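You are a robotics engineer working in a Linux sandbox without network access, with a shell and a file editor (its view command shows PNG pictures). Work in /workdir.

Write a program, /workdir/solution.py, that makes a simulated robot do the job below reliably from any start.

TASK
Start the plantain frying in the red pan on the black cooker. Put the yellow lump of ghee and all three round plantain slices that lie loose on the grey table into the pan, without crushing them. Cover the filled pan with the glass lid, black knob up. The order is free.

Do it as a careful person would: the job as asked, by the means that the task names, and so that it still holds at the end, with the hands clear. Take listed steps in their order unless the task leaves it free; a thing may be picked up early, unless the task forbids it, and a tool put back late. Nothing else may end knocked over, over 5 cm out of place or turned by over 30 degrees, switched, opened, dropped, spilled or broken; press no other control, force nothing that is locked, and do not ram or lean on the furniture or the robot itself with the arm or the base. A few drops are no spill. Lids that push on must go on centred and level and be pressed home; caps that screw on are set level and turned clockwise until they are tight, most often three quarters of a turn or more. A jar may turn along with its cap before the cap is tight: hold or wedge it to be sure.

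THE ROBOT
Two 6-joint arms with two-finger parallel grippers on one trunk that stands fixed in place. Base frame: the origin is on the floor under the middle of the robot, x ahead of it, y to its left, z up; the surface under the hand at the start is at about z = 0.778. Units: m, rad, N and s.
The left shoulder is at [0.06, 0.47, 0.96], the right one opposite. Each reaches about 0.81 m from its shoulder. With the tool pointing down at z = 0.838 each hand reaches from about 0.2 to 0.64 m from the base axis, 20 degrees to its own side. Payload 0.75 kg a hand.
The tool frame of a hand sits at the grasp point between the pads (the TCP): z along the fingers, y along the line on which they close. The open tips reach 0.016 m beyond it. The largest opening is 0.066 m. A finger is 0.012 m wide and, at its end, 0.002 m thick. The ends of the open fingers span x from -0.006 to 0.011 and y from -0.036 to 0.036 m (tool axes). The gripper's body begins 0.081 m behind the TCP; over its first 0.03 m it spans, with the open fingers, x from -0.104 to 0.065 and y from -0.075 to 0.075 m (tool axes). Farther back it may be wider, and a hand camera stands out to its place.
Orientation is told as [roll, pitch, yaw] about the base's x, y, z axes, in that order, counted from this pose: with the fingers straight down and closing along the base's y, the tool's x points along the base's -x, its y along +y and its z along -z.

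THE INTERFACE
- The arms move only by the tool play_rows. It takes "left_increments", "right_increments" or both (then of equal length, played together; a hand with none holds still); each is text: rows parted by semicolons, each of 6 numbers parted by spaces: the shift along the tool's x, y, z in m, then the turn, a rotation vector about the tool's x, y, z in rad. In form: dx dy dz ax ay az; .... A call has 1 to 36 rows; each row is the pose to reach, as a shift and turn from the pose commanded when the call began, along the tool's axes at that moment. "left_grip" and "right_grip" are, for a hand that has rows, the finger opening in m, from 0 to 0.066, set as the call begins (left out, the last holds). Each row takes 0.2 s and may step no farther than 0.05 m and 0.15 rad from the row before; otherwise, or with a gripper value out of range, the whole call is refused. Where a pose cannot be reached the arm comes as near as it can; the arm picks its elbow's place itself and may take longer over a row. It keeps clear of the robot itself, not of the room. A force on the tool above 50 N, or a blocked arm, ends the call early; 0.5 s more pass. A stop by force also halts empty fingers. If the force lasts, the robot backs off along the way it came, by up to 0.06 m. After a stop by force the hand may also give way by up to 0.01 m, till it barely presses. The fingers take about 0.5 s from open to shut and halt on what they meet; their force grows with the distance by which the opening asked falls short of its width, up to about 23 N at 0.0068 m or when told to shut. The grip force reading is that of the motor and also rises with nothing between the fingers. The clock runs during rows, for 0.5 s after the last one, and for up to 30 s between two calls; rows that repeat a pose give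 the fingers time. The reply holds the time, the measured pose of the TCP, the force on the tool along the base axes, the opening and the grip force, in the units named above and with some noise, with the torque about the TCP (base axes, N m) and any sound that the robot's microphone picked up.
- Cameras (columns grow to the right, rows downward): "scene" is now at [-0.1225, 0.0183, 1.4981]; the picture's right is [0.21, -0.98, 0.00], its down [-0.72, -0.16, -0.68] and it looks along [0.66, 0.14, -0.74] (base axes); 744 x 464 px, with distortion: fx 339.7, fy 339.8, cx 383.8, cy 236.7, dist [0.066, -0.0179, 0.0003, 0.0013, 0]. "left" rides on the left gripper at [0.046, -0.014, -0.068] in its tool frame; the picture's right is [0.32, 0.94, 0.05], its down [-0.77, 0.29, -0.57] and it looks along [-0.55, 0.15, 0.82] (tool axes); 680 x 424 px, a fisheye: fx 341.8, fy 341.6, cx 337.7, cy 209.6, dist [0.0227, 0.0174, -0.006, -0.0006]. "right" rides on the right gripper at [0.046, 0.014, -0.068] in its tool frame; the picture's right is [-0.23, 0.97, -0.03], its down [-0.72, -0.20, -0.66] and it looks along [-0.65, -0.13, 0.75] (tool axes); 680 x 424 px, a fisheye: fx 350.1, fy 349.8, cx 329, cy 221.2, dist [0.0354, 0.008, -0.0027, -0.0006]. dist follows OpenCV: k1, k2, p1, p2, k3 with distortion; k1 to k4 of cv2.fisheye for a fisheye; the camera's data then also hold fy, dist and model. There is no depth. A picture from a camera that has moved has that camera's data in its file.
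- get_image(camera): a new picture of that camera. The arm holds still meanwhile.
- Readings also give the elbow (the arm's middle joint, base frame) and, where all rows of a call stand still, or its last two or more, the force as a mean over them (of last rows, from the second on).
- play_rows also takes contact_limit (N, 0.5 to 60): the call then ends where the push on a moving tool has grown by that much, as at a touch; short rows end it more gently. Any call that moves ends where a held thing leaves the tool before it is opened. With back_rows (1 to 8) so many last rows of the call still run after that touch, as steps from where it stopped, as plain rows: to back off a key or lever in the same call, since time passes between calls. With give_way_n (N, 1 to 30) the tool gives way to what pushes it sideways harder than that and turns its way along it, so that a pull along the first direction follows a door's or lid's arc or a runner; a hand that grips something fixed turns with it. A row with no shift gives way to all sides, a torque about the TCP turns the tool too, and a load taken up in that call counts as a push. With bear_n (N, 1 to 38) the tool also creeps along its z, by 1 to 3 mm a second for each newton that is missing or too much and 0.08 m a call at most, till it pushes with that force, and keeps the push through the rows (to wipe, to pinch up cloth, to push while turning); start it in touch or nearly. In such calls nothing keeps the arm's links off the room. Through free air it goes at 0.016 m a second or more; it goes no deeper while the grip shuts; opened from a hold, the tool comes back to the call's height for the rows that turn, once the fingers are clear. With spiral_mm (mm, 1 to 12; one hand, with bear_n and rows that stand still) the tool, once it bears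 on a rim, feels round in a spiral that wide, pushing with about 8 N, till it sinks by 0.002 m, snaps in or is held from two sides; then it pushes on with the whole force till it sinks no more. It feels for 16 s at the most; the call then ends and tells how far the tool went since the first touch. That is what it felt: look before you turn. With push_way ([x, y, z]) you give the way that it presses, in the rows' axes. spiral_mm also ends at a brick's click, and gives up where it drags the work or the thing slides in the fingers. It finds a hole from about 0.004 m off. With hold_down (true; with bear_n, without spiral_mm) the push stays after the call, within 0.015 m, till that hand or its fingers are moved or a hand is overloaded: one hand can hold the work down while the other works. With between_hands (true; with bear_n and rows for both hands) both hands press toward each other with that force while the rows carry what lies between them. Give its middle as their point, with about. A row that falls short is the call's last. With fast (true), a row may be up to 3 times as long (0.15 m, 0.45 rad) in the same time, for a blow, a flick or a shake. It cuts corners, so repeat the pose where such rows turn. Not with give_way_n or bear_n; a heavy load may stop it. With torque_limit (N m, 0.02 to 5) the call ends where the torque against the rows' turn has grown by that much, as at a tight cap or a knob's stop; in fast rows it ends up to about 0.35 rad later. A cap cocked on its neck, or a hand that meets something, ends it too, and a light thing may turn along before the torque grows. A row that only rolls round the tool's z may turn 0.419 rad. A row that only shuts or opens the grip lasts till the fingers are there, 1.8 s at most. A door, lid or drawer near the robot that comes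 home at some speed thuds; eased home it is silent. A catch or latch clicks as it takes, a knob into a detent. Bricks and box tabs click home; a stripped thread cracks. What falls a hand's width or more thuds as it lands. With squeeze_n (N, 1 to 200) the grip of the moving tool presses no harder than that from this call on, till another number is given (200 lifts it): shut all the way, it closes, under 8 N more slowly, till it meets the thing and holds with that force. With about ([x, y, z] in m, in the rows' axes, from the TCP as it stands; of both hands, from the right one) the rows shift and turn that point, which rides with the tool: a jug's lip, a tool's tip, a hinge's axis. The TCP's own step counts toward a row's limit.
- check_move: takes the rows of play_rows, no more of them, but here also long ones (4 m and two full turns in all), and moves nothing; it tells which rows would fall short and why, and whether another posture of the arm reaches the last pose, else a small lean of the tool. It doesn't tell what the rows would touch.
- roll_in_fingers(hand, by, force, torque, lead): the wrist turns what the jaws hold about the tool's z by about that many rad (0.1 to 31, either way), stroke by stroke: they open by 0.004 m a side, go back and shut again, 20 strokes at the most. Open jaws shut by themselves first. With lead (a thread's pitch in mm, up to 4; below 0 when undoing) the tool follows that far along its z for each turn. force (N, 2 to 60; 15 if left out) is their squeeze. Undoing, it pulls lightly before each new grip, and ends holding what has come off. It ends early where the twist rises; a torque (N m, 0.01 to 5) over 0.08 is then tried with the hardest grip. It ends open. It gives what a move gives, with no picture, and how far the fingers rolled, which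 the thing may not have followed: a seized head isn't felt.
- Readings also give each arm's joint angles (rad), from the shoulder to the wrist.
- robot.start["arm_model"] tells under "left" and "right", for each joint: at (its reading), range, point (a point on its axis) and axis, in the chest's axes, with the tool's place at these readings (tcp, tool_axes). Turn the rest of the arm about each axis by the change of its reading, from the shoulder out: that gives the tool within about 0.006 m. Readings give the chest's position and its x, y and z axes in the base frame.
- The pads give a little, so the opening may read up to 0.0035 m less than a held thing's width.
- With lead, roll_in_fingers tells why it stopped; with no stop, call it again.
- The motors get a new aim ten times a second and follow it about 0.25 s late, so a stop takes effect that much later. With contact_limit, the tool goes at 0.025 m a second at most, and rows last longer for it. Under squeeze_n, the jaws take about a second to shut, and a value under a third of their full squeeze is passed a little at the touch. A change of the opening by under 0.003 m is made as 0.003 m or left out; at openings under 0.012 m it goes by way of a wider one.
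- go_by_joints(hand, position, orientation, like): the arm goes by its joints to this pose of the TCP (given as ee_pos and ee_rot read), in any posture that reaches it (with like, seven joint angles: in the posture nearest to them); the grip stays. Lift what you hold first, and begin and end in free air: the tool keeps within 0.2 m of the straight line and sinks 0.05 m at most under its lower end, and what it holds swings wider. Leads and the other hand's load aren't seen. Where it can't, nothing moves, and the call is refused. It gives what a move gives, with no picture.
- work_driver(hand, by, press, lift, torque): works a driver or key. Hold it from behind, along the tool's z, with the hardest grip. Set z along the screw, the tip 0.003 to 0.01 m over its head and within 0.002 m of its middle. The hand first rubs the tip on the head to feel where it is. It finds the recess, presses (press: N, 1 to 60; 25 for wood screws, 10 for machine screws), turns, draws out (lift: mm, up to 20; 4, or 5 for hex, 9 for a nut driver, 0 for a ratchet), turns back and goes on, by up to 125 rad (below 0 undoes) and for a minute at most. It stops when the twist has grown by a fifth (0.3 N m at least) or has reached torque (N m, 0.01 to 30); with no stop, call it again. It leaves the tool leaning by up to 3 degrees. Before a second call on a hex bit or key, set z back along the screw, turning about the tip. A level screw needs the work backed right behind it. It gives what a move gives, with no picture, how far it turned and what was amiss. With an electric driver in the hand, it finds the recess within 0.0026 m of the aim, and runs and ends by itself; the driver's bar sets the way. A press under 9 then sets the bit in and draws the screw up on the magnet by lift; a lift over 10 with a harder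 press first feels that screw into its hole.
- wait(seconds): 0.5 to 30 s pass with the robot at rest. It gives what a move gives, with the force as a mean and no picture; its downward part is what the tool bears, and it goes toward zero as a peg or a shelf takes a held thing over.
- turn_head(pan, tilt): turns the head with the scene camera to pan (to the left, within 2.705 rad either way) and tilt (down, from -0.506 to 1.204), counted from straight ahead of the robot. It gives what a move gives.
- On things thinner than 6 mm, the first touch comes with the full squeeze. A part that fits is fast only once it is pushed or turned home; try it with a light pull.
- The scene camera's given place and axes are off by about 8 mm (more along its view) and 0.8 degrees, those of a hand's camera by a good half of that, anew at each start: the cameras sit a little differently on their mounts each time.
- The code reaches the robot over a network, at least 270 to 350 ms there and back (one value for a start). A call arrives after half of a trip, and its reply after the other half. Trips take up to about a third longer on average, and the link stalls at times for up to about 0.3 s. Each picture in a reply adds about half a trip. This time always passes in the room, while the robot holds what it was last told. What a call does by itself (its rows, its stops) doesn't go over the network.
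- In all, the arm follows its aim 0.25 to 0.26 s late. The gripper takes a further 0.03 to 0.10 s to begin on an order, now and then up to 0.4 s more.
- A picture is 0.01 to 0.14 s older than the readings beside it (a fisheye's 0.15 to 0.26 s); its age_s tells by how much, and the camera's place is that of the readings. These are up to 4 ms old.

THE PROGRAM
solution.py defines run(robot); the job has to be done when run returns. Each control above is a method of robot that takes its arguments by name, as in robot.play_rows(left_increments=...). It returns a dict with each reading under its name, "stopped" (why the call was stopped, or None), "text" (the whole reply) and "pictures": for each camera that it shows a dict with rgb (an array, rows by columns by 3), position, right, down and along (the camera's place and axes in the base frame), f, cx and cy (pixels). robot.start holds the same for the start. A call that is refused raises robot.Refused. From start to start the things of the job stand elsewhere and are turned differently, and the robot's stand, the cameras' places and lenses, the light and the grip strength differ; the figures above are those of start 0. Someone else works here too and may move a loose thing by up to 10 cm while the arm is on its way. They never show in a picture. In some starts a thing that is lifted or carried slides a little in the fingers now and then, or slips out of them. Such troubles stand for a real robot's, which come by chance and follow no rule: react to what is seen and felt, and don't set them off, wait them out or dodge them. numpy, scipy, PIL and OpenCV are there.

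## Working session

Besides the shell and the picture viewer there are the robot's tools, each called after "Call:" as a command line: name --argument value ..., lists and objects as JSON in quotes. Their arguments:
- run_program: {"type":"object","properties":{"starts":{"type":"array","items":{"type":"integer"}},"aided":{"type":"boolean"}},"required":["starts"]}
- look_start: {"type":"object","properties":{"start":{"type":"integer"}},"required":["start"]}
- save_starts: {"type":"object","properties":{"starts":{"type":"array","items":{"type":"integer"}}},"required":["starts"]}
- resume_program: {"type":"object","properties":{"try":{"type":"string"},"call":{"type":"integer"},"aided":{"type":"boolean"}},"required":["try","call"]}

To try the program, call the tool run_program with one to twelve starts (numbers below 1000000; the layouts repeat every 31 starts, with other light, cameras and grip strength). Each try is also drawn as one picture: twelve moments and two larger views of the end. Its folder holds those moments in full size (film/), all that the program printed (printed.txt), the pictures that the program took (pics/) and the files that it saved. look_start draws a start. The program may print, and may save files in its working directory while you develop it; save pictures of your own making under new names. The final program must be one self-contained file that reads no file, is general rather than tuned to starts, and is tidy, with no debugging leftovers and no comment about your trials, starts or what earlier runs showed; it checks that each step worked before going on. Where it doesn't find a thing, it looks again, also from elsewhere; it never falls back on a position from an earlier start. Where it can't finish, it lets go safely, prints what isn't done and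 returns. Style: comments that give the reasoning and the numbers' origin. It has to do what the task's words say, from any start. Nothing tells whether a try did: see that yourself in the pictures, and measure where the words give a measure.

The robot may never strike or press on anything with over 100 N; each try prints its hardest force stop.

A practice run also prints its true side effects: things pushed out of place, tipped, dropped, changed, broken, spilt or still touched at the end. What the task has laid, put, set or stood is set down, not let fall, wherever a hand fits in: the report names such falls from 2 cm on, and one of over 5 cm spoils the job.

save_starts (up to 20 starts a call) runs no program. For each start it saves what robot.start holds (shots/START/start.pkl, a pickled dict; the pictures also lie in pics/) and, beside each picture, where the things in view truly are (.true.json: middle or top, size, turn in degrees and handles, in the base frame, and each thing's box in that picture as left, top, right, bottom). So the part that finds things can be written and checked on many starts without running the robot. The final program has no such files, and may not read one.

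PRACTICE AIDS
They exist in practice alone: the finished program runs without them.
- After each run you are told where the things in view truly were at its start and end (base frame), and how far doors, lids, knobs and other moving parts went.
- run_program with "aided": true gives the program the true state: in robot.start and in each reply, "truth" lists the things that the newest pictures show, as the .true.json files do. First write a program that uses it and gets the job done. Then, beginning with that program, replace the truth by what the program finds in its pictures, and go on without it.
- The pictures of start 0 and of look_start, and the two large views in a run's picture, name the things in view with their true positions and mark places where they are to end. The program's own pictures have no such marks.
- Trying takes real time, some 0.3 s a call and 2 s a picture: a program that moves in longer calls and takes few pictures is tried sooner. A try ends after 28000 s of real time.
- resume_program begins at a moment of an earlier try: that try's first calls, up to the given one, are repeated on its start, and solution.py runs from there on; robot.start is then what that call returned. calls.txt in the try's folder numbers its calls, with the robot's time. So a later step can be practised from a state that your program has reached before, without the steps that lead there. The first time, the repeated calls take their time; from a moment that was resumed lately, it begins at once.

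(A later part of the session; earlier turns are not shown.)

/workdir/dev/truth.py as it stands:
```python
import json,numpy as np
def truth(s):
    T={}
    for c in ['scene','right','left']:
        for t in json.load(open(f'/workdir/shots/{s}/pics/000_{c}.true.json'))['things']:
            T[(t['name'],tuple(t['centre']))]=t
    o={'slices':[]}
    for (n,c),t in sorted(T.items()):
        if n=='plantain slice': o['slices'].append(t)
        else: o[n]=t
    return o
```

```bash
cd /workdir && cat src/50_job.py
```

```text
# ---------------------------------------------------------------- the job

class Job:
    BACK = 0.06         # the last look is taken from this far back along the fingers
    OVER = 0.04         # the last approach comes straight down from this height

    def __init__(self, robot):
        self.robot, self.reading = robot, robot.start
        self.left, self.right = Arm(self, "left"), Arm(self, "right")
        self.map = Kitchen({"left": self.left, "right": self.right})
        self.backdrops = {hand: [self.view_of(hand, robot.start)] for hand in ("left", "right")}
        self.ghee_yellow = 0.55             # deeper yellow is ghee; set anew once all are seen
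        self.held = None                    # the food in the right hand
        self.laid = self.lost = 0           # pieces seen to arrive in the pan, and slipped away

    # Looking.

    def view_of(self, camera, reply):
        view = View(camera, reply["pictures"][camera], self.reading)
        self.map.place(view)
        return view

    def look(self, camera):
        view = self.view_of(camera, self.robot.get_image(camera=camera))
        if camera in self.backdrops and view.opening > OPEN - 0.002:
            self.backdrops[camera].append(view)
            if len(self.backdrops[camera]) > 2 and self.map.note_fingertips(self.backdrops[camera]):
                del self.backdrops[camera]
                self.map.place(view)
        if camera != "scene":
            view.mask_fingers()
        return view

    def look_at(self, arm, target, distance, swing=0.0, lean=0.0):
        """Picture a target just clear of the fingertips, with the hand at a safe height."""
        sight = unit(np.array([-0.36, 0.0, 1.0]))
        for more in np.arange(0.0, 1.2, 0.03):
            axes = attitude(arm.azimuth(target) + swing, lean + more)
            for farther in np.arange(0.0, 0.3, 0.01):
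                tip = target - axes @ (arm.lens + (distance + farther) * sight - TIP)
                if tip[2] > self.map.safe_height - 0.03:
                    break
            if arm.reaches(tip - axes @ TIP, axes, 0.015):
                self.travel(arm, tip, axes)
                return self.look(arm.hand)
        raise Trouble(f"the {arm.hand} hand can't be pointed at {np.round(target, 2)}")

    # Moving about.

    def rise(self, arm, pace=1.0):
        """Straight up to the safe height; the first part by the shoulder, at any reach."""
        if arm.tip[2] < self.map.table + 0.05:
            arm.swing_up(0.09, min(pace, 0.5))
        tip, axes = arm.pose()
        if tip[2] < self.map.safe_height - 0.045:
            arm.move(flat(tip) + self.map.safe_height * UP, axes, pace)

    def travel(self, arm, tip, axes, pace=1.0):
        """Up, across over everything, and down."""
        self.rise(arm, pace)
        if tip[2] < self.map.safe_height:
            arm.move(flat(tip) + self.map.safe_height * UP, axes, pace)
        arm.move(tip, axes, pace)

    def park(self, arm):
        """High in front of its own shoulder, where the hand hides nothing from the head."""
        self.rise(arm)
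        arm.move(arm.shoulder * [1, 0.94, 1] + [0.25, 0, 0.24], attitude(0.0, 0.1))
        arm.resync()

    def easiest(self, arm, tips, axes, costs, opening, floor, but=None):
        """Index of the pose that best trades its cost against room round the hand."""
        positions = tips - axes @ TIP
        usable = np.flatnonzero(arm.reaches(positions - arm.wrist_error(), axes, 0.003))
        if not len(usable):
            raise Trouble(f"{np.round(tips[0], 2)} is out of the {arm.hand} arm's reach")
        costs = costs + 1.2 * np.maximum(1.05 - arm.bend(positions, axes), 0)
        balls = arm.body(opening)
        best, least, room = None, np.inf, 0.0
        for batch in np.array_split(usable[costs[usable].argsort()], len(usable) // 400 + 1):
            if costs[batch[0]] > least:
                break
            points = positions[batch, None] + balls[:, :3] @ axes[batch].transpose(0, 2, 1)
            # The fingers go right down and are placed exactly, so they need little room.
            fingers = balls[:, 2] > -0.04
            rooms = np.minimum(self.map.clearance(points, but) * (1 + fingers),
                               points[..., 2] - floor + fingers) - balls[:, 3]
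            rooms = rooms.min(axis=1)
            totals = costs[batch] + 4 * np.maximum(1 - rooms / 0.02, 0) ** 2
            if totals.min() < least:
                best, least, room = batch[totals.argmin()], totals.min(), rooms[totals.argmin()]
        print('  easiest cost %.2f room %.4f'%(least,room)) #dbg
        if room <= 0:
            raise Trouble(f"the hand has no room at {np.round(tips[best], 2)}")
        return best

    # The survey.

    def survey_cooker(self):
        for arm in (self.left, self.right):
            self.park(arm)
            self.look(arm.hand)
        for pan, tilt in ((0.0, 0.8), (-0.25, 0.7), (0.25, 0.9)):
            self.reading = self.robot.turn_head(pan=pan, tilt=tilt)
            view = self.look("scene")
            if self.map.note_pan(view, 0.03) and self.map.find_cooker(view):
                break
        else:
            view = self.look_at(self.right, np.array([0.47, 0.0, self.map.table]), 0.4)
            if not (self.map.note_pan(view, 0.05) and self.map.find_cooker(view)):
                raise Trouble("the pan and the cooker were not found")
        self.map.note_cooker(view, 0.01)
        self.map.solve()

    def look_into_pan(self):
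        world = self.map
        self.right.grip(OPEN, 200)
        view = self.look_at(self.right, world.where(world.pan) - 0.02 * UP, 0.27)
        world.note_pan(view, 0.05)
        world.solve()
        world.place(view)
        world.note_cooker(view, 0.015)
        world.solve()
        world.note_filling(view)

    def missing(self):
        """How many pieces are not in the pan; one that slipped away may have fallen into it."""
        return PIECES - int(np.clip(len(self.map.filling), self.laid, self.laid + self.lost))

    def survey_food(self):
        """Map the food that is not in the pan; a piece counts once the hand has seen it twice."""
        world, arm = self.map, self.right
        self.park(arm)
        world.food = []
        view = self.look("scene")
        world.note_pan(view, 0.006)
        world.note_food(view, 0.0)
        world.solve()
        self.look_into_pan()
        wanted = self.missing()
        # What the head doesn't see lies behind the cooker or the pan, so the hand looks there.
        corner = flat(world.where(world.cooker)) + world.table * UP
        places = [corner + [x, y, 0] for x, y in ((0.07, 0.02), (0.07, 0.16), (-0.1, -0.03))]
        tried, found = [], []
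        while len(found) < wanted and places:
            target = places.pop(0)
            for swing, lean in ((0.0, 0.0), (0.8, 0.3)):
                view = self.look_at(arm, target, 0.3, swing, lean)
                world.note_food(view, 0.04)
                world.solve()
                world.place(view)
                world.note_cooker(view, 0.01)
                world.solve()
            near = [food for food in world.food
                    if apart(world.where(food.landmark), arm.shoulder) < 0.9]
            found = [food for food in near if len(food.yellows) > 1]
            for food in [food for food in near if food not in found + tried][:len(tried) < 4]:
                tried.append(food)
                places.insert(0, world.where(food.landmark))
        world.food = sorted(found, key=lambda food: apart(world.where(food.landmark), corner))[:wanted]
        if len(world.food) == PIECES:
            self.ghee_yellow = np.mean(sorted(np.median(food.yellows) for food in world.food)[-2:])
        report(self,'survey') #dbg

    # The food.

    def is_ghee(self, food):
        return np.median(food.yellows) > self.ghee_yellow

    def plan_grasp(self, food):
        """Tool axes, the fingertips' offset from the point under the food, and by how much
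        they stay short of its middle."""
        arm, centre = self.right, self.map.where(food.landmark)
        floor = self.map.level(food.support)
        swing, lean, roll, short, aside = (grid.ravel() for grid in np.meshgrid(
            np.arange(-0.9, 1.3, 0.06), np.arange(0.0, 0.92, 0.035), np.arange(-2, 3) * 0.07,
            np.arange(0.0, 0.021, 0.004), (-0.005, 0.0, 0.005)))
        axes = attitude(arm.azimuth(centre) + swing, lean, roll)
        across = unit(axes[:, :, 1] * [1, 1, 0])
        widths = np.ptp(across @ food.shape.outline[::3].T, axis=1)
        # The lower corner of the lower finger is to rest on the surface. Leaning fingers
        # cross the food's middle height behind their tips, so these go that much ahead.
        height = TIP_HALF_WIDTH * abs(axes[:, 2, 0]) + OPEN / 2 * abs(axes[:, 2, 1])
        ahead = 0.008 * np.sin(lean) - 0.002 - short
        offsets = (ahead[:, None] * np.cross(across, UP) + aside[:, None] * across
                   + height[:, None] * UP)
        spare = (OPEN - widths) / 2 - abs(aside)
        costs = (lean + 0.7 * abs(swing) + 0.5 * abs(roll) + 8 * abs(axes[:, 2, 1])
                 + short / 0.008 + abs(aside) / 0.015 + 3 * np.maximum(1 - spare / 0.011, 0) ** 2)
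        costs += self.is_ghee(food) * (widths - widths.min()) / 0.007
        best = self.easiest(arm, flat(centre) + floor * UP + offsets, axes, costs, OPEN, floor, food)
        print('  plan swing %.2f lean %.2f roll %.2f short %.3f aside %.3f width %.3f'%(swing[best],lean[best],roll[best],short[best],aside[best],widths[best])) #dbg
        return axes[best], offsets[best], short[best]

    def sees_in_hand(self, food):
        """Whether the hand's camera sees yellow all over the food's place between the fingers."""
        view = self.look("right")
        position, axes = view.true_tool
        spots = position + (food.seat + level_grid(np.zeros(3), 0.009, 0.003)) @ axes.T
        seen = view.sees(spots)
        share = (view.sample(yellowness(view), spots)[seen] > 0.085).sum() / max(seen.sum(), 1)
        print('  holds: share %.2f opening %.4f'%(share,self.right.opening)) #dbg
        return share > 0.5

    def reach_for(self, food, axes, offset):
        """Bring the open fingers down round a piece of food; gives its width between them."""
        world, arm = self.map, self.right

        def goal():
            return flat(world.where(food.landmark)) + world.level(food.support) * UP + offset

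        arm.grip(OPEN, 200)
        self.travel(arm, goal() - self.BACK * axes[:, 2], axes)
        view = self.look("right")
        blob = world.note_food(view, 0.0, discover=False).get(food)
        if blob is None:
            raise Trouble("a piece of food is no longer where it was")
        world.solve()
        report(self,'hover') #dbg
        # Measured square to the line of sight, the piece's thickness doesn't add to its width.
        sight, rays = world.where(food.landmark) - view.origin, blob.outline - view.origin
        width = np.ptp(rays @ axes[:, 1] / (rays @ sight)) * (sight @ sight)
        print('  width %.4f ghee %s'%(width,self.is_ghee(food))) #dbg

        arm.move(goal() + self.OVER * UP, axes, 0.5)
        if food.support == "cooker":            # nothing may press on the cooker's keys
            arm.descend(goal() + 0.003 * UP)
            return width
        # The ghee is a low dome that only tips right at the table can hold. So they feel for
        # the table, which also corrects the map; if that moves the goal, they come down anew.
        for again in range(3):
            if again:
                arm.swing_up(0.055)
            if not arm.descend(goal(), 0.015) or (arm.tip - goal())[2] > 0.014:
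                raise Trouble("the fingertips don't find the table")
            print('  touch at',arm.tip-goal(),'b %.1f'%arm.bearing) #dbg
            world.note(Touch("right", self.reading), "touch", None, None)
            world.solve()
            if apart(arm.tip, goal()) < 0.004:
                break
        # Tips that press on the table don't slide. This is half of the shoulder's friction,
        # which takes the load off them but doesn't lift them yet.
        arm.swing_up(0.02)
        print('  eased',arm.tip-goal(),'b %.1f'%arm.bearing);self.goal=goal() #dbg
        return width

    def pick(self, food):
        world, arm = self.map, self.right
        axes, offset, short = self.plan_grasp(food)
        width = self.reach_for(food, axes, offset)
        tip, food.grasp = arm.pose()
        food.seat = TIP + (world.where(food.landmark) - tip) @ food.grasp * [1, 0, 1]
        if not self.sees_in_hand(food):
            raise Trouble("a piece of food is not between the fingers")
        self.held = food
        world.food.remove(food)
        # A slice is firm enough to stop the fingers at this light force. The ghee yields even
        # to that, so the opening stops them once they have nipped it.
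        arm.grip(width - 0.010, 1.8)
        for _ in range(4):
            print('  gripped',arm.tip-self.goal,'opening',arm.opening,'b %.1f'%arm.bearing) #dbg
            if arm.opening < width - 0.003:
                break
            arm.swing_up(0.005, 0.1)            # the tips still drag on the table
        self.look('right') #dbg

    def lift(self):
        """Raise the food slowly by a finger's breadth, and see that it has come along."""
        arm, floor = self.right, self.map.level(self.held.support)
        for _ in range(3):
            if arm.tip[2] < floor + 0.018:
                arm.swing_up(0.03, 0.2)
        if not self.sees_in_hand(self.held):
            self.held = None
            arm.grip(OPEN, 200)
            raise Trouble("the fingers missed a piece of food")

    def plan_laying(self):
        """A free spot in the pan where the hand can keep the piece nearly level."""
        world, arm = self.map, self.right
        middle = flat(world.where(world.pan)) + world.level("pan") * UP
        spots = np.concatenate([circle(middle, [0.022, 0.044])[::10].reshape(-1, 3), [middle]])
        index, swing, lean = (grid.ravel() for grid in np.meshgrid(
            np.arange(len(spots)), np.arange(-0.6, 0.7, 0.2), np.arange(0.0, 0.92, 0.05)))
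        axes, spots = attitude(arm.azimuth(middle) + swing, lean), spots[index]
        tilt = np.arccos(np.minimum((axes @ self.held.grasp[2])[:, 2], 1))
        # Its lower edge stays 4 mm over the floor, so that it is never pressed on it.
        tips = spots + (FOOD_MIDDLE + 0.004 + FOOD_RADIUS * np.sin(tilt))[:, None] * UP
        tips += axes @ (TIP - self.held.seat)
        tips[:, 2] = np.maximum(tips[:, 2], middle[2] + 0.006)
        # Spots on the near side are used first: later the hand would have to pass over them.
        costs = (2 * tilt + 0.5 * abs(swing) + 6 * (spots - middle) @ heading(arm.azimuth(middle))
                 - 20 * np.linalg.norm(spots - middle, axis=1))
        for offset in world.filling:
            gaps = np.linalg.norm((spots - middle - offset)[:, :2], axis=1)
            costs += 30 * np.maximum(1 - gaps / (2 * FOOD_RADIUS + 0.016), 0) ** 2
        best = self.easiest(arm, tips, axes, costs, arm.opening + 0.016, middle[2])
        print('  lay at',spots[best]-middle,'swing %.2f lean %.2f tilt %.2f'%(swing[best],lean[best],tilt[best])) #dbg
        return tips[best], axes[best]

    def lay(self):
        world, arm, food = self.map, self.right, self.held
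        if arm.tip[2] < world.level(food.support) + 0.04:
            self.lift()
        self.rise(arm, 0.6)
        pan = None
        while pan != world.pan:                 # once more if the pan was moved meanwhile
            pan = world.pan
            tip, axes = self.plan_laying()
            arm.move(flat(tip) + (world.safe_height - 0.02) * UP, axes, 0.6)
            world.note_pan(self.look("scene"), 0.006)
            world.solve()
        arrived = self.sees_in_hand(food)
        # Even fingers that look empty open low over the pan, since ghee can cling to one.
        arm.move(tip + self.OVER * UP, axes, 0.6)
        if arrived:
            arm.descend(tip)
        print('  release at',arm.tip-tip,'b %.1f'%arm.bearing) #dbg
        arm.grip(arm.opening + 0.016, 200)
        self.rise(arm)
        self.held, before = None, len(world.filling)
        self.look_into_pan()
        if not arrived or len(world.filling) <= before:
            self.lost += 1
            raise Trouble("a piece of food has slipped away")
        self.laid += 1

    def fill_pan(self):
        world = self.map

        def order(food):
            # The hand's camera passes low over the places of nearer pieces, so those go first.
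            # The ghee goes last: as it melts, foam and steam hide what is in the pan.
            return self.is_ghee(food), apart(world.where(food.landmark), self.right.shoulder)

        for _ in range(8):
            try:
                if self.held:
                    self.lay()
                if self.missing():
                    self.survey_food()
                while world.food:
                    self.pick(min(world.food, key=order))
                    self.lay()
                return
            except Trouble as trouble:
                print(f"Looking again: {trouble}.")

    # The lid.

    def survey_lid(self):
        world, arm = self.map, self.left
        scene = self.look("scene")
        world.note_pan(scene, 0.006)
        view = self.look_at(arm, world.where(world.pan), 0.27)      # ties this arm to the pan
        world.note_pan(view, 0.05)
        world.solve()
        z = world.table + KNOB_HEIGHT
        hints = sorted(find_knobs(scene, z), key=lambda knob: apart(knob, arm.shoulder))
        hints = [hint for hint in hints if apart(hint, arm.shoulder) < 0.75]
        world.knob = None
        for hint in hints + [np.array([0.45, y, z]) for y in (0.3, 0.5)]:
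            if world.note_knob(self.look_at(arm, hint, 0.25), hint, 0.0):
                world.note_knob(scene, world.where(world.knob), 0.05)
                return
        raise Trouble("the lid was not found")

    def plan_lid(self):
        """Tool axes at the knob and over the pan; both have one lean, to keep the lid level."""
        world, arm = self.map, self.left
        knob, seat = world.where(world.knob), world.where(world.pan) + KNOB_HEIGHT * UP
        leans = np.arange(0.0, 0.75, 0.03)
        over = attitude(arm.azimuth(seat), leans)
        best = self.easiest(arm, seat + over @ TIP, over, leans, KNOB_WIDTH, world.table)
        swings = np.arange(-1.6, 1.7, 0.1)
        axes = attitude(arm.azimuth(knob) + swings, leans[best])
        # The wrist keeps to the table's side of the knob, away from the wall on the left.
        outside = np.maximum((knob + axes @ arm.wrist)[:, 1] - max(knob[1], arm.shoulder[1]), 0)
        costs = abs(swings) + 30 * outside + 9 * ~arm.reaches(knob, attitude(
            arm.azimuth(knob) + swings, leans[best] + 0.15))
        i = self.easiest(arm, knob + axes @ TIP, axes, costs, OPEN, world.table)
        print('  lid lean %.2f swing %.2f'%(leans[best],swings[i])) #dbg
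        return axes[i], over[best]

    def take_lid(self):
        """Grip the knob and lift; gives the tool's axes over the pan and the knob's place in them."""
        world, arm = self.map, self.left
        axes, over = self.plan_lid()
        knob = world.knob
        self.travel(arm, world.where(knob) - self.BACK * axes[:, 2], axes)
        if not world.note_knob(self.look("left"), world.where(knob), 0.02) or world.knob != knob:
            raise Trouble("the lid is no longer where it was")
        report(self,'lid hover') #dbg
        goal = world.where(knob) + axes @ (TIP - [0.002, 0, 0.003])
        arm.move(goal + self.OVER * UP, axes, 0.5)
        if arm.descend(goal) and (arm.tip - goal)[2] > 0.008:
            raise Trouble("something stops the hand above the knob")
        arm.grip(0.0, 200)
        tip, grasp = arm.pose()
        seat = (world.where(knob) - tip) @ grasp * [1, 0, 1]
        print('  gripped knob',arm.tip-goal,arm.opening,seat);self.look('left') #dbg
        if not 0.7 < arm.opening / KNOB_WIDTH < 1.3:
            raise Trouble("the fingers missed the knob")
        arm.move(flat(tip) + (world.safe_height + KNOB_HEIGHT - 0.02) * UP, axes, 0.5)
        return over, seat

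    def put_lid(self, over, seat):
        world, arm = self.map, self.left
        arm.move(flat(world.where(world.pan)) + (world.safe_height + KNOB_HEIGHT - 0.02) * UP, over, 0.5)
        goal = world.where(world.pan) + (KNOB_HEIGHT - 0.004) * UP - over @ seat
        arm.move(goal + 0.05 * UP, over, 0.5)
        if not arm.descend(goal, 0.025):
            raise Trouble("the lid doesn't meet the pan")
        print('  lid touch',arm.tip-goal,'b %.1f'%arm.bearing) #dbg
        # The lid's skirt drops into the pan only within 2 mm of its middle; elsewhere it rides
        # on the rim, 3 mm higher. Slide it as if it did, till it is seen where a seated lid is.
        for slides in range(5):
            view = self.look("scene")
            seated, riding = (world.lid_offset(view, LID_RISE + more, 0.04) for more in (0, 0.003))
            if seated is None or riding is None or (slides and np.linalg.norm(seated) < 0.0025):
                break
            arm.nudge(-1.2 * riding - 0.001 * UP)
        arm.grip(OPEN, 200)
        arm.move(arm.tip + 0.1 * UP, over, 0.5)

    def cover(self):
        for _ in range(4):
            try:
                self.survey_lid()
                self.put_lid(*self.take_lid())
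            except Trouble as trouble:
                print(f"Looking again: {trouble}.")
                self.left.grip(OPEN, 200)
            self.park(self.left)
            offset = self.map.lid_offset(self.look("scene"), LID_RISE, 0.1)
            if offset is not None and np.linalg.norm(offset) < 0.01:
                return

    def do(self):
        self.survey_cooker()
        self.fill_pan()
        self.park(self.right)
        self.cover()
        print('Missing',self.missing()) #dbg


def run(robot):
    Job(robot).do()
```

```bash
cd /workdir; cat dev/build.sh dev/wrap.py; cat dev/f2.py
```

```text
#!/bin/bash
cd /workdir
if [ "$1" = dev ]; then cat src/*.py dev/wrap.py $2 > solution.py; else cat src/*.py | grep -v '#dbg$' > solution.py; fi
python -m py_compile solution.py && wc -l solution.py

# ---- development wrapper
import builtins,pickle,traceback
np.set_printoptions(precision=4,suppress=True,linewidth=220)
_F=open('trace.txt','w');_LOG=[];_T={};_N=[0]
def trace(*a): builtins.print('      .',*a,file=_F,flush=True)
def print(*a):
    builtins.print(*a,file=_F,flush=True)
    if isinstance(a[0],str) and a[0][:1].isupper(): builtins.print(*a)
class _Robot:
    def __init__(s,r): s.r=r;s.start=r.start;s.Refused=r.Refused;_LOG.append(('start',{},r.start));s.tr(r.start)
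    def tr(s,r):
        for t in r.get('truth') or []:
            k=t['name']
            if k=='plantain slice':
                near=[q for q in _T if q.startswith(k) and apart(_T[q]['centre'],t['centre'])<.02];k=near[0] if near else k+str(len(_T))
            _T[k]=t
    def __getattr__(s,n):
        def f(**k):
            r=getattr(s.r,n)(**k);_LOG.append((n,k,r));s.tr(r)
            if n=='get_image':_N[0]+=1;builtins.print('  [pic %d call %d %s]'%(_N[0],len(_LOG)-1,k['camera']),file=_F,flush=True)
            return r
        return f
def report(job,tag):
    K=job.map;o=[]
    if 'induction cooker' in _T:
        ck=_T['induction cooker'];z0=ck['foot_top_z'][0];yaw=np.radians(ck['yaw']);cor=np.array(ck['centre'])+.155*heading(yaw)+.1915*heading(yaw-np.pi/2)+[0,0,.03]
        r=lambda v:np.round(1000*np.array(v),1)
        o+=['table',r(K.table-z0),'corner',r(K.where(K.cooker)-cor),'pan',r(K.where(K.pan)-[*_T['red kadai pan']['centre'][:2],z0+.125])]
        F=np.array([t['centre'] for k,t in _T.items() if k.startswith('plantain s') or k=='ghee lump'])
        for f in K.food:
            p=K.where(f.landmark);o+=[r(p-F[np.linalg.norm(F-p,axis=1).argmin()])]
        if K.knob is not None and 'glass pan lid' in _T: o+=['knob',r(K.where(K.knob)-_T['glass pan lid']['handles'][0])]
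    print('  report',tag,*o)
def lidtruth():
    if 'glass pan lid' in _T:
        l,p=_T['glass pan lid'],_T['red kadai pan'];print('  lidtruth',np.array(l['centre'])-p['centre'],'tilt',l['tilt'],'foot',round(l['foot_top_z'][0]-p['foot_top_z'][0],4))
_run=run
def run(robot):
    try: _run(_Robot(robot))
    except Exception: print('Crash',traceback.format_exc())
    finally: pickle.dump(_LOG,open('log.pkl','wb'))
import sys,pickle,glob
src=''.join(open(f).read() for f in sorted(glob.glob('/workdir/src/*.py')))
exec('\n'.join(l for l in src.split('\n') if not l.endswith('#dbg')))
np.set_printoptions(precision=1,suppress=True,linewidth=200)
def find_band(view, guess, span, R=0.119):
    step = 0.001
    grid = level_grid(guess, span + R + 0.02, step)
    disc = cv2.getStructuringElement(cv2.MORPH_ELLIPSE, (23, 23))
    narrow = cv2.morphologyEx(view.sample(view.rgb[..., 2].copy(), grid), cv2.MORPH_TOPHAT, disc)
    best=(-1,)
    for r in R*np.array([.98,.99,1,1.01,1.02]):
        distance = np.linalg.norm(level_grid(np.zeros(3), r + 0.01, step), axis=2)
        band = np.exp(-0.5 * ((distance - r) / 0.003) ** 2)
        score = cv2.filter2D(np.minimum(narrow, 0.6), -1, band / band.sum())
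        score *= np.linalg.norm(grid - guess, axis=2) <= span
        top = np.maximum(score - 0.95 * score.max(), 0)
        if score.max()>best[0]: best=(score.max(),np.tensordot(top,grid,2)/top.sum(),r)
    return best
def red(view,g):
    grid=level_grid(g-.025*UP,.25,.002)
    r,gg,b=cv2.split(view.sample(view.rgb,grid))
    m=cv2.morphologyEx(((r>1.8*gg)&(r>.2)).astype(np.uint8),cv2.MORPH_OPEN,np.ones((4,4),np.uint8))>0
    return grid[m].mean(axis=0),m.sum()
for d in sorted(glob.glob('/workdir/runs/01[2-4]_*')):
    L=pickle.load(open(f'{d}/log.pkl','rb'));ref=None;out=[];bare=[]
    for n,k,r in L:
        if n!='get_image' or k['camera']!='scene':continue
        T={t['name']:t for t in r['truth']}
        if 'glass pan lid' not in T or 'red kadai pan' not in T: continue
        l,p=T['glass pan lid'],T['red kadai pan'];o=np.array(l['centre'])-p['centre']
        z=p['foot_top_z'][0]+.065;g=np.array([*p['centre'][:2],z])
        if np.hypot(*o[:2])>.25: last=r;g0=g;continue
        if o[2]>.057: continue
        if ref is None:
            v=View('scene',last['pictures']['scene'],last);ref=find_band(v,g,.05);r0=red(v,ref[1])
        v=View('scene',r['pictures']['scene'],r)
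        s,c,R=find_band(v,ref[1]+(.005+o[2]-.047)*UP,.05);r1=red(v,ref[1])
        out.append(' '.join(map(str,['true',1000*(o-[0,0,.047]),l['tilt'],'err',1000*(c-ref[1]-o-g+g0)[:2],'r %.3f s %.2f'%(R/ref[2],s),'red',1000*(r1[0]-r0[0]-g+g0)[:2],'%.2f'%(r1[1]/r0[1])])))
    if ref is None: v=View('scene',last['pictures']['scene'],last);ref=find_band(v,g0,.05)
    print(d[-11:],'bare %.2f r %.4f'%(ref[0],ref[2]))
    for o in (out[:1]+out[-2:]): print('  ',o)
```

```bash
cd /workdir && cat dev/g1.py dev/g2.py dev/gr.sh dev/tr.sh dev/pics.py; ls runs | tail -30; cat shots/0/pics/*scene*.true.json | head -120
```

```text
import sys,glob,pickle,time,os,types
sys.path.insert(0,'/workdir/dev')
from truth import truth
import builtins
OUT=[]
def print(*a): OUT.append(' '.join(map(str,a)))
exec(''.join(open(f).read() for f in sorted(glob.glob('/workdir/src/*.py'))))
def make(s):
    st=pickle.load(open(f'/workdir/shots/{s}/start.pkl','rb'));job=Job(types.SimpleNamespace(start=st));K=job.map
    T=truth(s);ck=T['induction cooker'];z0=ck['foot_top_z'][0];yaw=np.radians(ck['yaw']);K.value['table'][0]=z0
    K.cooker=K.landmark(np.array(ck['centre'])+.155*heading(yaw)+.1915*heading(yaw-np.pi/2),.06,1,yaw)
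    K.pan=K.landmark(T['red kadai pan']['centre'],.125,1,.118)
    for t in sorted(T['slices'],key=lambda t:apart(t['centre'],job.right.shoulder))+[T['ghee lump']]:
        c=np.array(t['centre']);g=t['name']=='ghee lump';o=circle(c,[.02])[:,0]
        f=Food(K.landmark(c,.006,1),types.SimpleNamespace(support='table',outline=o));f.yellows=[.7 if g else .3];K.food.append(f)
    return job,T
if __name__=='__main__':
  for s in list(map(int,sys.argv[1:])) or range(31):
    job,T=make(s);o='%2d'%s
    for i,f in enumerate(list(job.map.food)):
        OUT.clear()
        if i>1 or len(sys.argv)>1:
            try: job.plan_grasp(f)
            except Trouble as e: OUT.append(str(e))
            o+=' | r %.3f '%apart(job.map.where(f.landmark),job.right.shoulder)+' '.join(' '.join(OUT).split()).replace('easiest ','').replace('plan ','').split(' width')[0]
        job.map.food.remove(f)
    builtins.print(o.replace(' short 0.000','').replace(' aside 0.000','').replace(' roll 0.00',''))
from g1 import *
np.set_printoptions(precision=2,suppress=True,linewidth=200)
for s in (14,16,28):
    job,T=make(s);A=job.right;c=T['induction cooker'];z0=c['foot_top_z'][0];Rc=turn([0,0,np.radians(c['yaw'])]);g=np.array(T['ghee lump']['centre'])
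    G=np.array([(a,t,r) for a in np.arange(-.9,1.3,.05) for t in np.arange(.4,1.1,.02) for r in np.arange(-.3,.31,.1)]);RR=attitude(G[:,0]+A.azimuth(g),G[:,1],G[:,2]);H=A.body(.056)
    for short,aside,up in ((0,0,0),(0,-.008,0),(.008,-.008,0),(.014,-.008,0),(.02,-.008,0),(0.004,-.03,.01),(0.012,0,.01)):
        across=unit(RR[:,:,1]*[1,1,0]);h=.005*abs(RR[:,2,0])+.028*abs(RR[:,2,1])+up
        tip=flat(g)+z0*UP+(0.008*np.sin(G[:,1])-.002-short)[:,None]*np.cross(across,UP)+aside*across+h[:,None]*UP
        p=tip-RR@TIP;ok=A.reaches(p,RR,.002)
        X=np.einsum('nij,kj->nki',RR,H[:,:3])+p[:,None]
        q=abs((X-c['centre'])@Rc)-np.array(c['size'])/2
        side=np.linalg.norm((q[...,:2]+.015).clip(0),axis=2)+(q[...,:2]+.015).max(2).clip(None,0)-.015
        d=np.hypot(side.clip(0),q[...,2].clip(0))+np.maximum(side,q[...,2]).clip(None,0)-H[:,3]
        D=np.minimum(d,(X[...,2]-z0-H[:,3])+(H[:,2]>-.04));d=D.min(1);d[~ok]=-1;i=d.argmax()
        builtins.print(s,short,aside,up,G[i],'room %.1f'%(1000*d[i]),[((1000*H[j,:3]).round().tolist(),round(1000*D[i,j])) for j in D[i].argsort()[:3]])
#!/bin/bash
# one line per grasp
for d in "$@"; do echo "== $d"; grep -v '^      \.' $d/trace.txt | grep 'plan swing\|  width\|touch\|eased\|gripped\|holds\|Looking\|lid ring\|lidtruth\|filling\|MOVED' | python -c "
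import sys,re
o=''
for l in sys.stdin:
    l=re.sub(r'-?0\.\d{3,4}(?=[ \]\n])|-?0\.(?= |\])',lambda m:'%.0f'%(1000*float(m.group())),l) if 'filling' not in l and 'lid ring' not in l else l
    l=' '.join(l.split()).replace('[ ','[').replace(' ]',']')
    if l.startswith('filling'): l='N%d'%(l.count('[')-1)
    for a,b in (('plan swing','\nsw'),(' roll 0.00',''),(' short 0 aside 0',''),('ghee False',''),('ghee True','GHEE'),('touch at','T'),('holds: share','h'),(' opening',' o'),('gripped knob','\nknob'),('gripped','G'),('eased','E'),('width','w'),('lid ring','R'),('lidtruth','=')): l=l.replace(a,b)
    o+=' '+l
print(o)"; done
#!/bin/bash
# brief trace
for d in "$@"; do echo "== $d"; grep -v '^      \.' $d/trace.txt | grep -v '\[pic\|food shift\|  rim \|new food\|^tips' | sed 's/  */ /g' | cut -c1-200; done
import sys,pickle,re
sys.path.insert(0,'/workdir/dev')
from mont import mont
# usage: pics.py cols scale crop(0/1) run:pic,pic,a-b ...
cols,scale,crop=int(sys.argv[1]),float(sys.argv[2]),int(sys.argv[3]);ims=[]
import cv2
for a in sys.argv[4:]:
    d,l=a.split(':');P=[r['pictures'] for n,k,r in pickle.load(open('/workdir/runs/'+d.replace('_','_start')+'/log.pkl','rb')) if n=='get_image']
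    for t in l.split(','):
        t=list(map(int,t.split('-')))
        for i in range(t[0],t[-1]+1):
            c,p=list(P[i-1].items())[0];im=p['rgb'][...,::-1].copy()
            if crop: im=(im[110:370,220:560] if c=='scene' else im[0:260,170:510]).copy()
            cv2.putText(im,'%s:%d'%(d,i),(3,14),0,.5,(0,255,0),1);ims.append(im)
mont(ims,cols,'/workdir/dev/m1.png',scale)
007_start1
007_start14
007_start16
007_start2
007_start20
007_start3
007_start5
007_start7
008_start0
008_start2
008_start3
009_start2
010_start2
011_start2
012_start0
012_start2
012_start3
013_start0
013_start1
013_start2
013_start5
013_start7
014_start0
014_start1
014_start14
014_start16
014_start2
014_start4
014_start5
014_start6
{"time_s": 0.0, "things": [{"name": "ghee lump", "centre": [0.621, -0.208, 0.786], "corners": [[0.64, -0.209, 0.786], [0.622, -0.183, 0.786], [0.601, -0.216, 0.786], [0.62, -0.234, 0.786]], "top_z": 0.794, "box": [514, 225, 533, 235]}, {"name": "red kadai pan", "centre": [0.397, 0.009, 0.883], "size": [0.326, 0.242, 0.092], "yaw": -179.0, "tilt": 0, "foot_top_z": [0.838, 0.929], "handles": [[0.551, 0.004, 0.919], [0.244, 0.013, 0.919]], "box": [387, 197, 498, 311]}, {"name": "plantain slice", "centre": [0.618, -0.288, 0.783], "corners": [[0.634, -0.281, 0.783], [0.611, -0.27, 0.787], [0.602, -0.295, 0.779], [0.625, -0.305, 0.779]], "top_z": 0.787, "box": [551, 235, 561, 242]}, {"name": "plantain slice", "centre": [0.593, -0.358, 0.784], "corners": [[0.608, -0.369, 0.784], [0.605, -0.342, 0.79], [0.582, -0.344, 0.782], [0.58, -0.374, 0.778]], "top_z": 0.791, "box": [575, 240, 592, 255]}, {"name": "plantain slice", "centre": [0.676, -0.249, 0.783], "corners": [[0.691, -0.258, 0.784], [0.685, -0.235, 0.783], [0.661, -0.241, 0.783], [0.667, -0.264, 0.779]], "top_z": 0.788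, "box": [530, 215, 544, 225]}, {"name": "glass pan lid", "centre": [0.409, 0.426, 0.808], "size": [0.248, 0.248, 0.061], "yaw": -154.0, "tilt": 0, "foot_top_z": [0.778, 0.839], "handles": [[0.409, 0.426, 0.832]], "box": [235, 218, 329, 289]}, {"name": "lock key", "centre": [0.298, -0.19, 0.837], "handles": [[0.298, -0.19, 0.839]], "moves": "slides", "axis": [0.0, 0.0, -1.0], "now": -0.0, "shut_open": [0.0, 0.001], "box": [526, 319, 533, 326]}, {"name": "timer key", "centre": [0.323, -0.192, 0.837], "handles": [[0.323, -0.192, 0.839]], "moves": "slides", "axis": [0.0, 0.0, -1.0], "now": -0.0, "shut_open": [0.0, 0.001], "box": [526, 308, 532, 315]}, {"name": "down key", "centre": [0.346, -0.193, 0.837], "handles": [[0.346, -0.193, 0.839]], "moves": "slides", "axis": [0.0, 0.0, -1.0], "now": -0.0, "shut_open": [0.0, 0.001], "box": [526, 299, 531, 306]}, {"name": "induction cooker", "centre": [0.405, -0.039, 0.808], "size": [0.31, 0.383, 0.06], "yaw": -2.0, "tilt": 0, "foot_top_z": [0.778, 0.838], "box": [364, 212, 549, 351]}, {"name": "up key", "centre": [0.46, -0.198, 0.837], "handles": [[0.459, -0.197, 0.839]], "moves": "slides", "axis": [0.0, 0.0, -1.0], "now": -0.0, "shut_open": [0.0, 0.001], "box": [525, 260, 530, 265]}, {"name": "menu key", "centre": [0.484, -0.199, 0.837], "handles": [[0.483, -0.199, 0.839]], "moves": "slides", "axis": [0.0, 0.0, -1.0], "now": -0.0, "shut_open": [0.0, 0.001]}]}
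```

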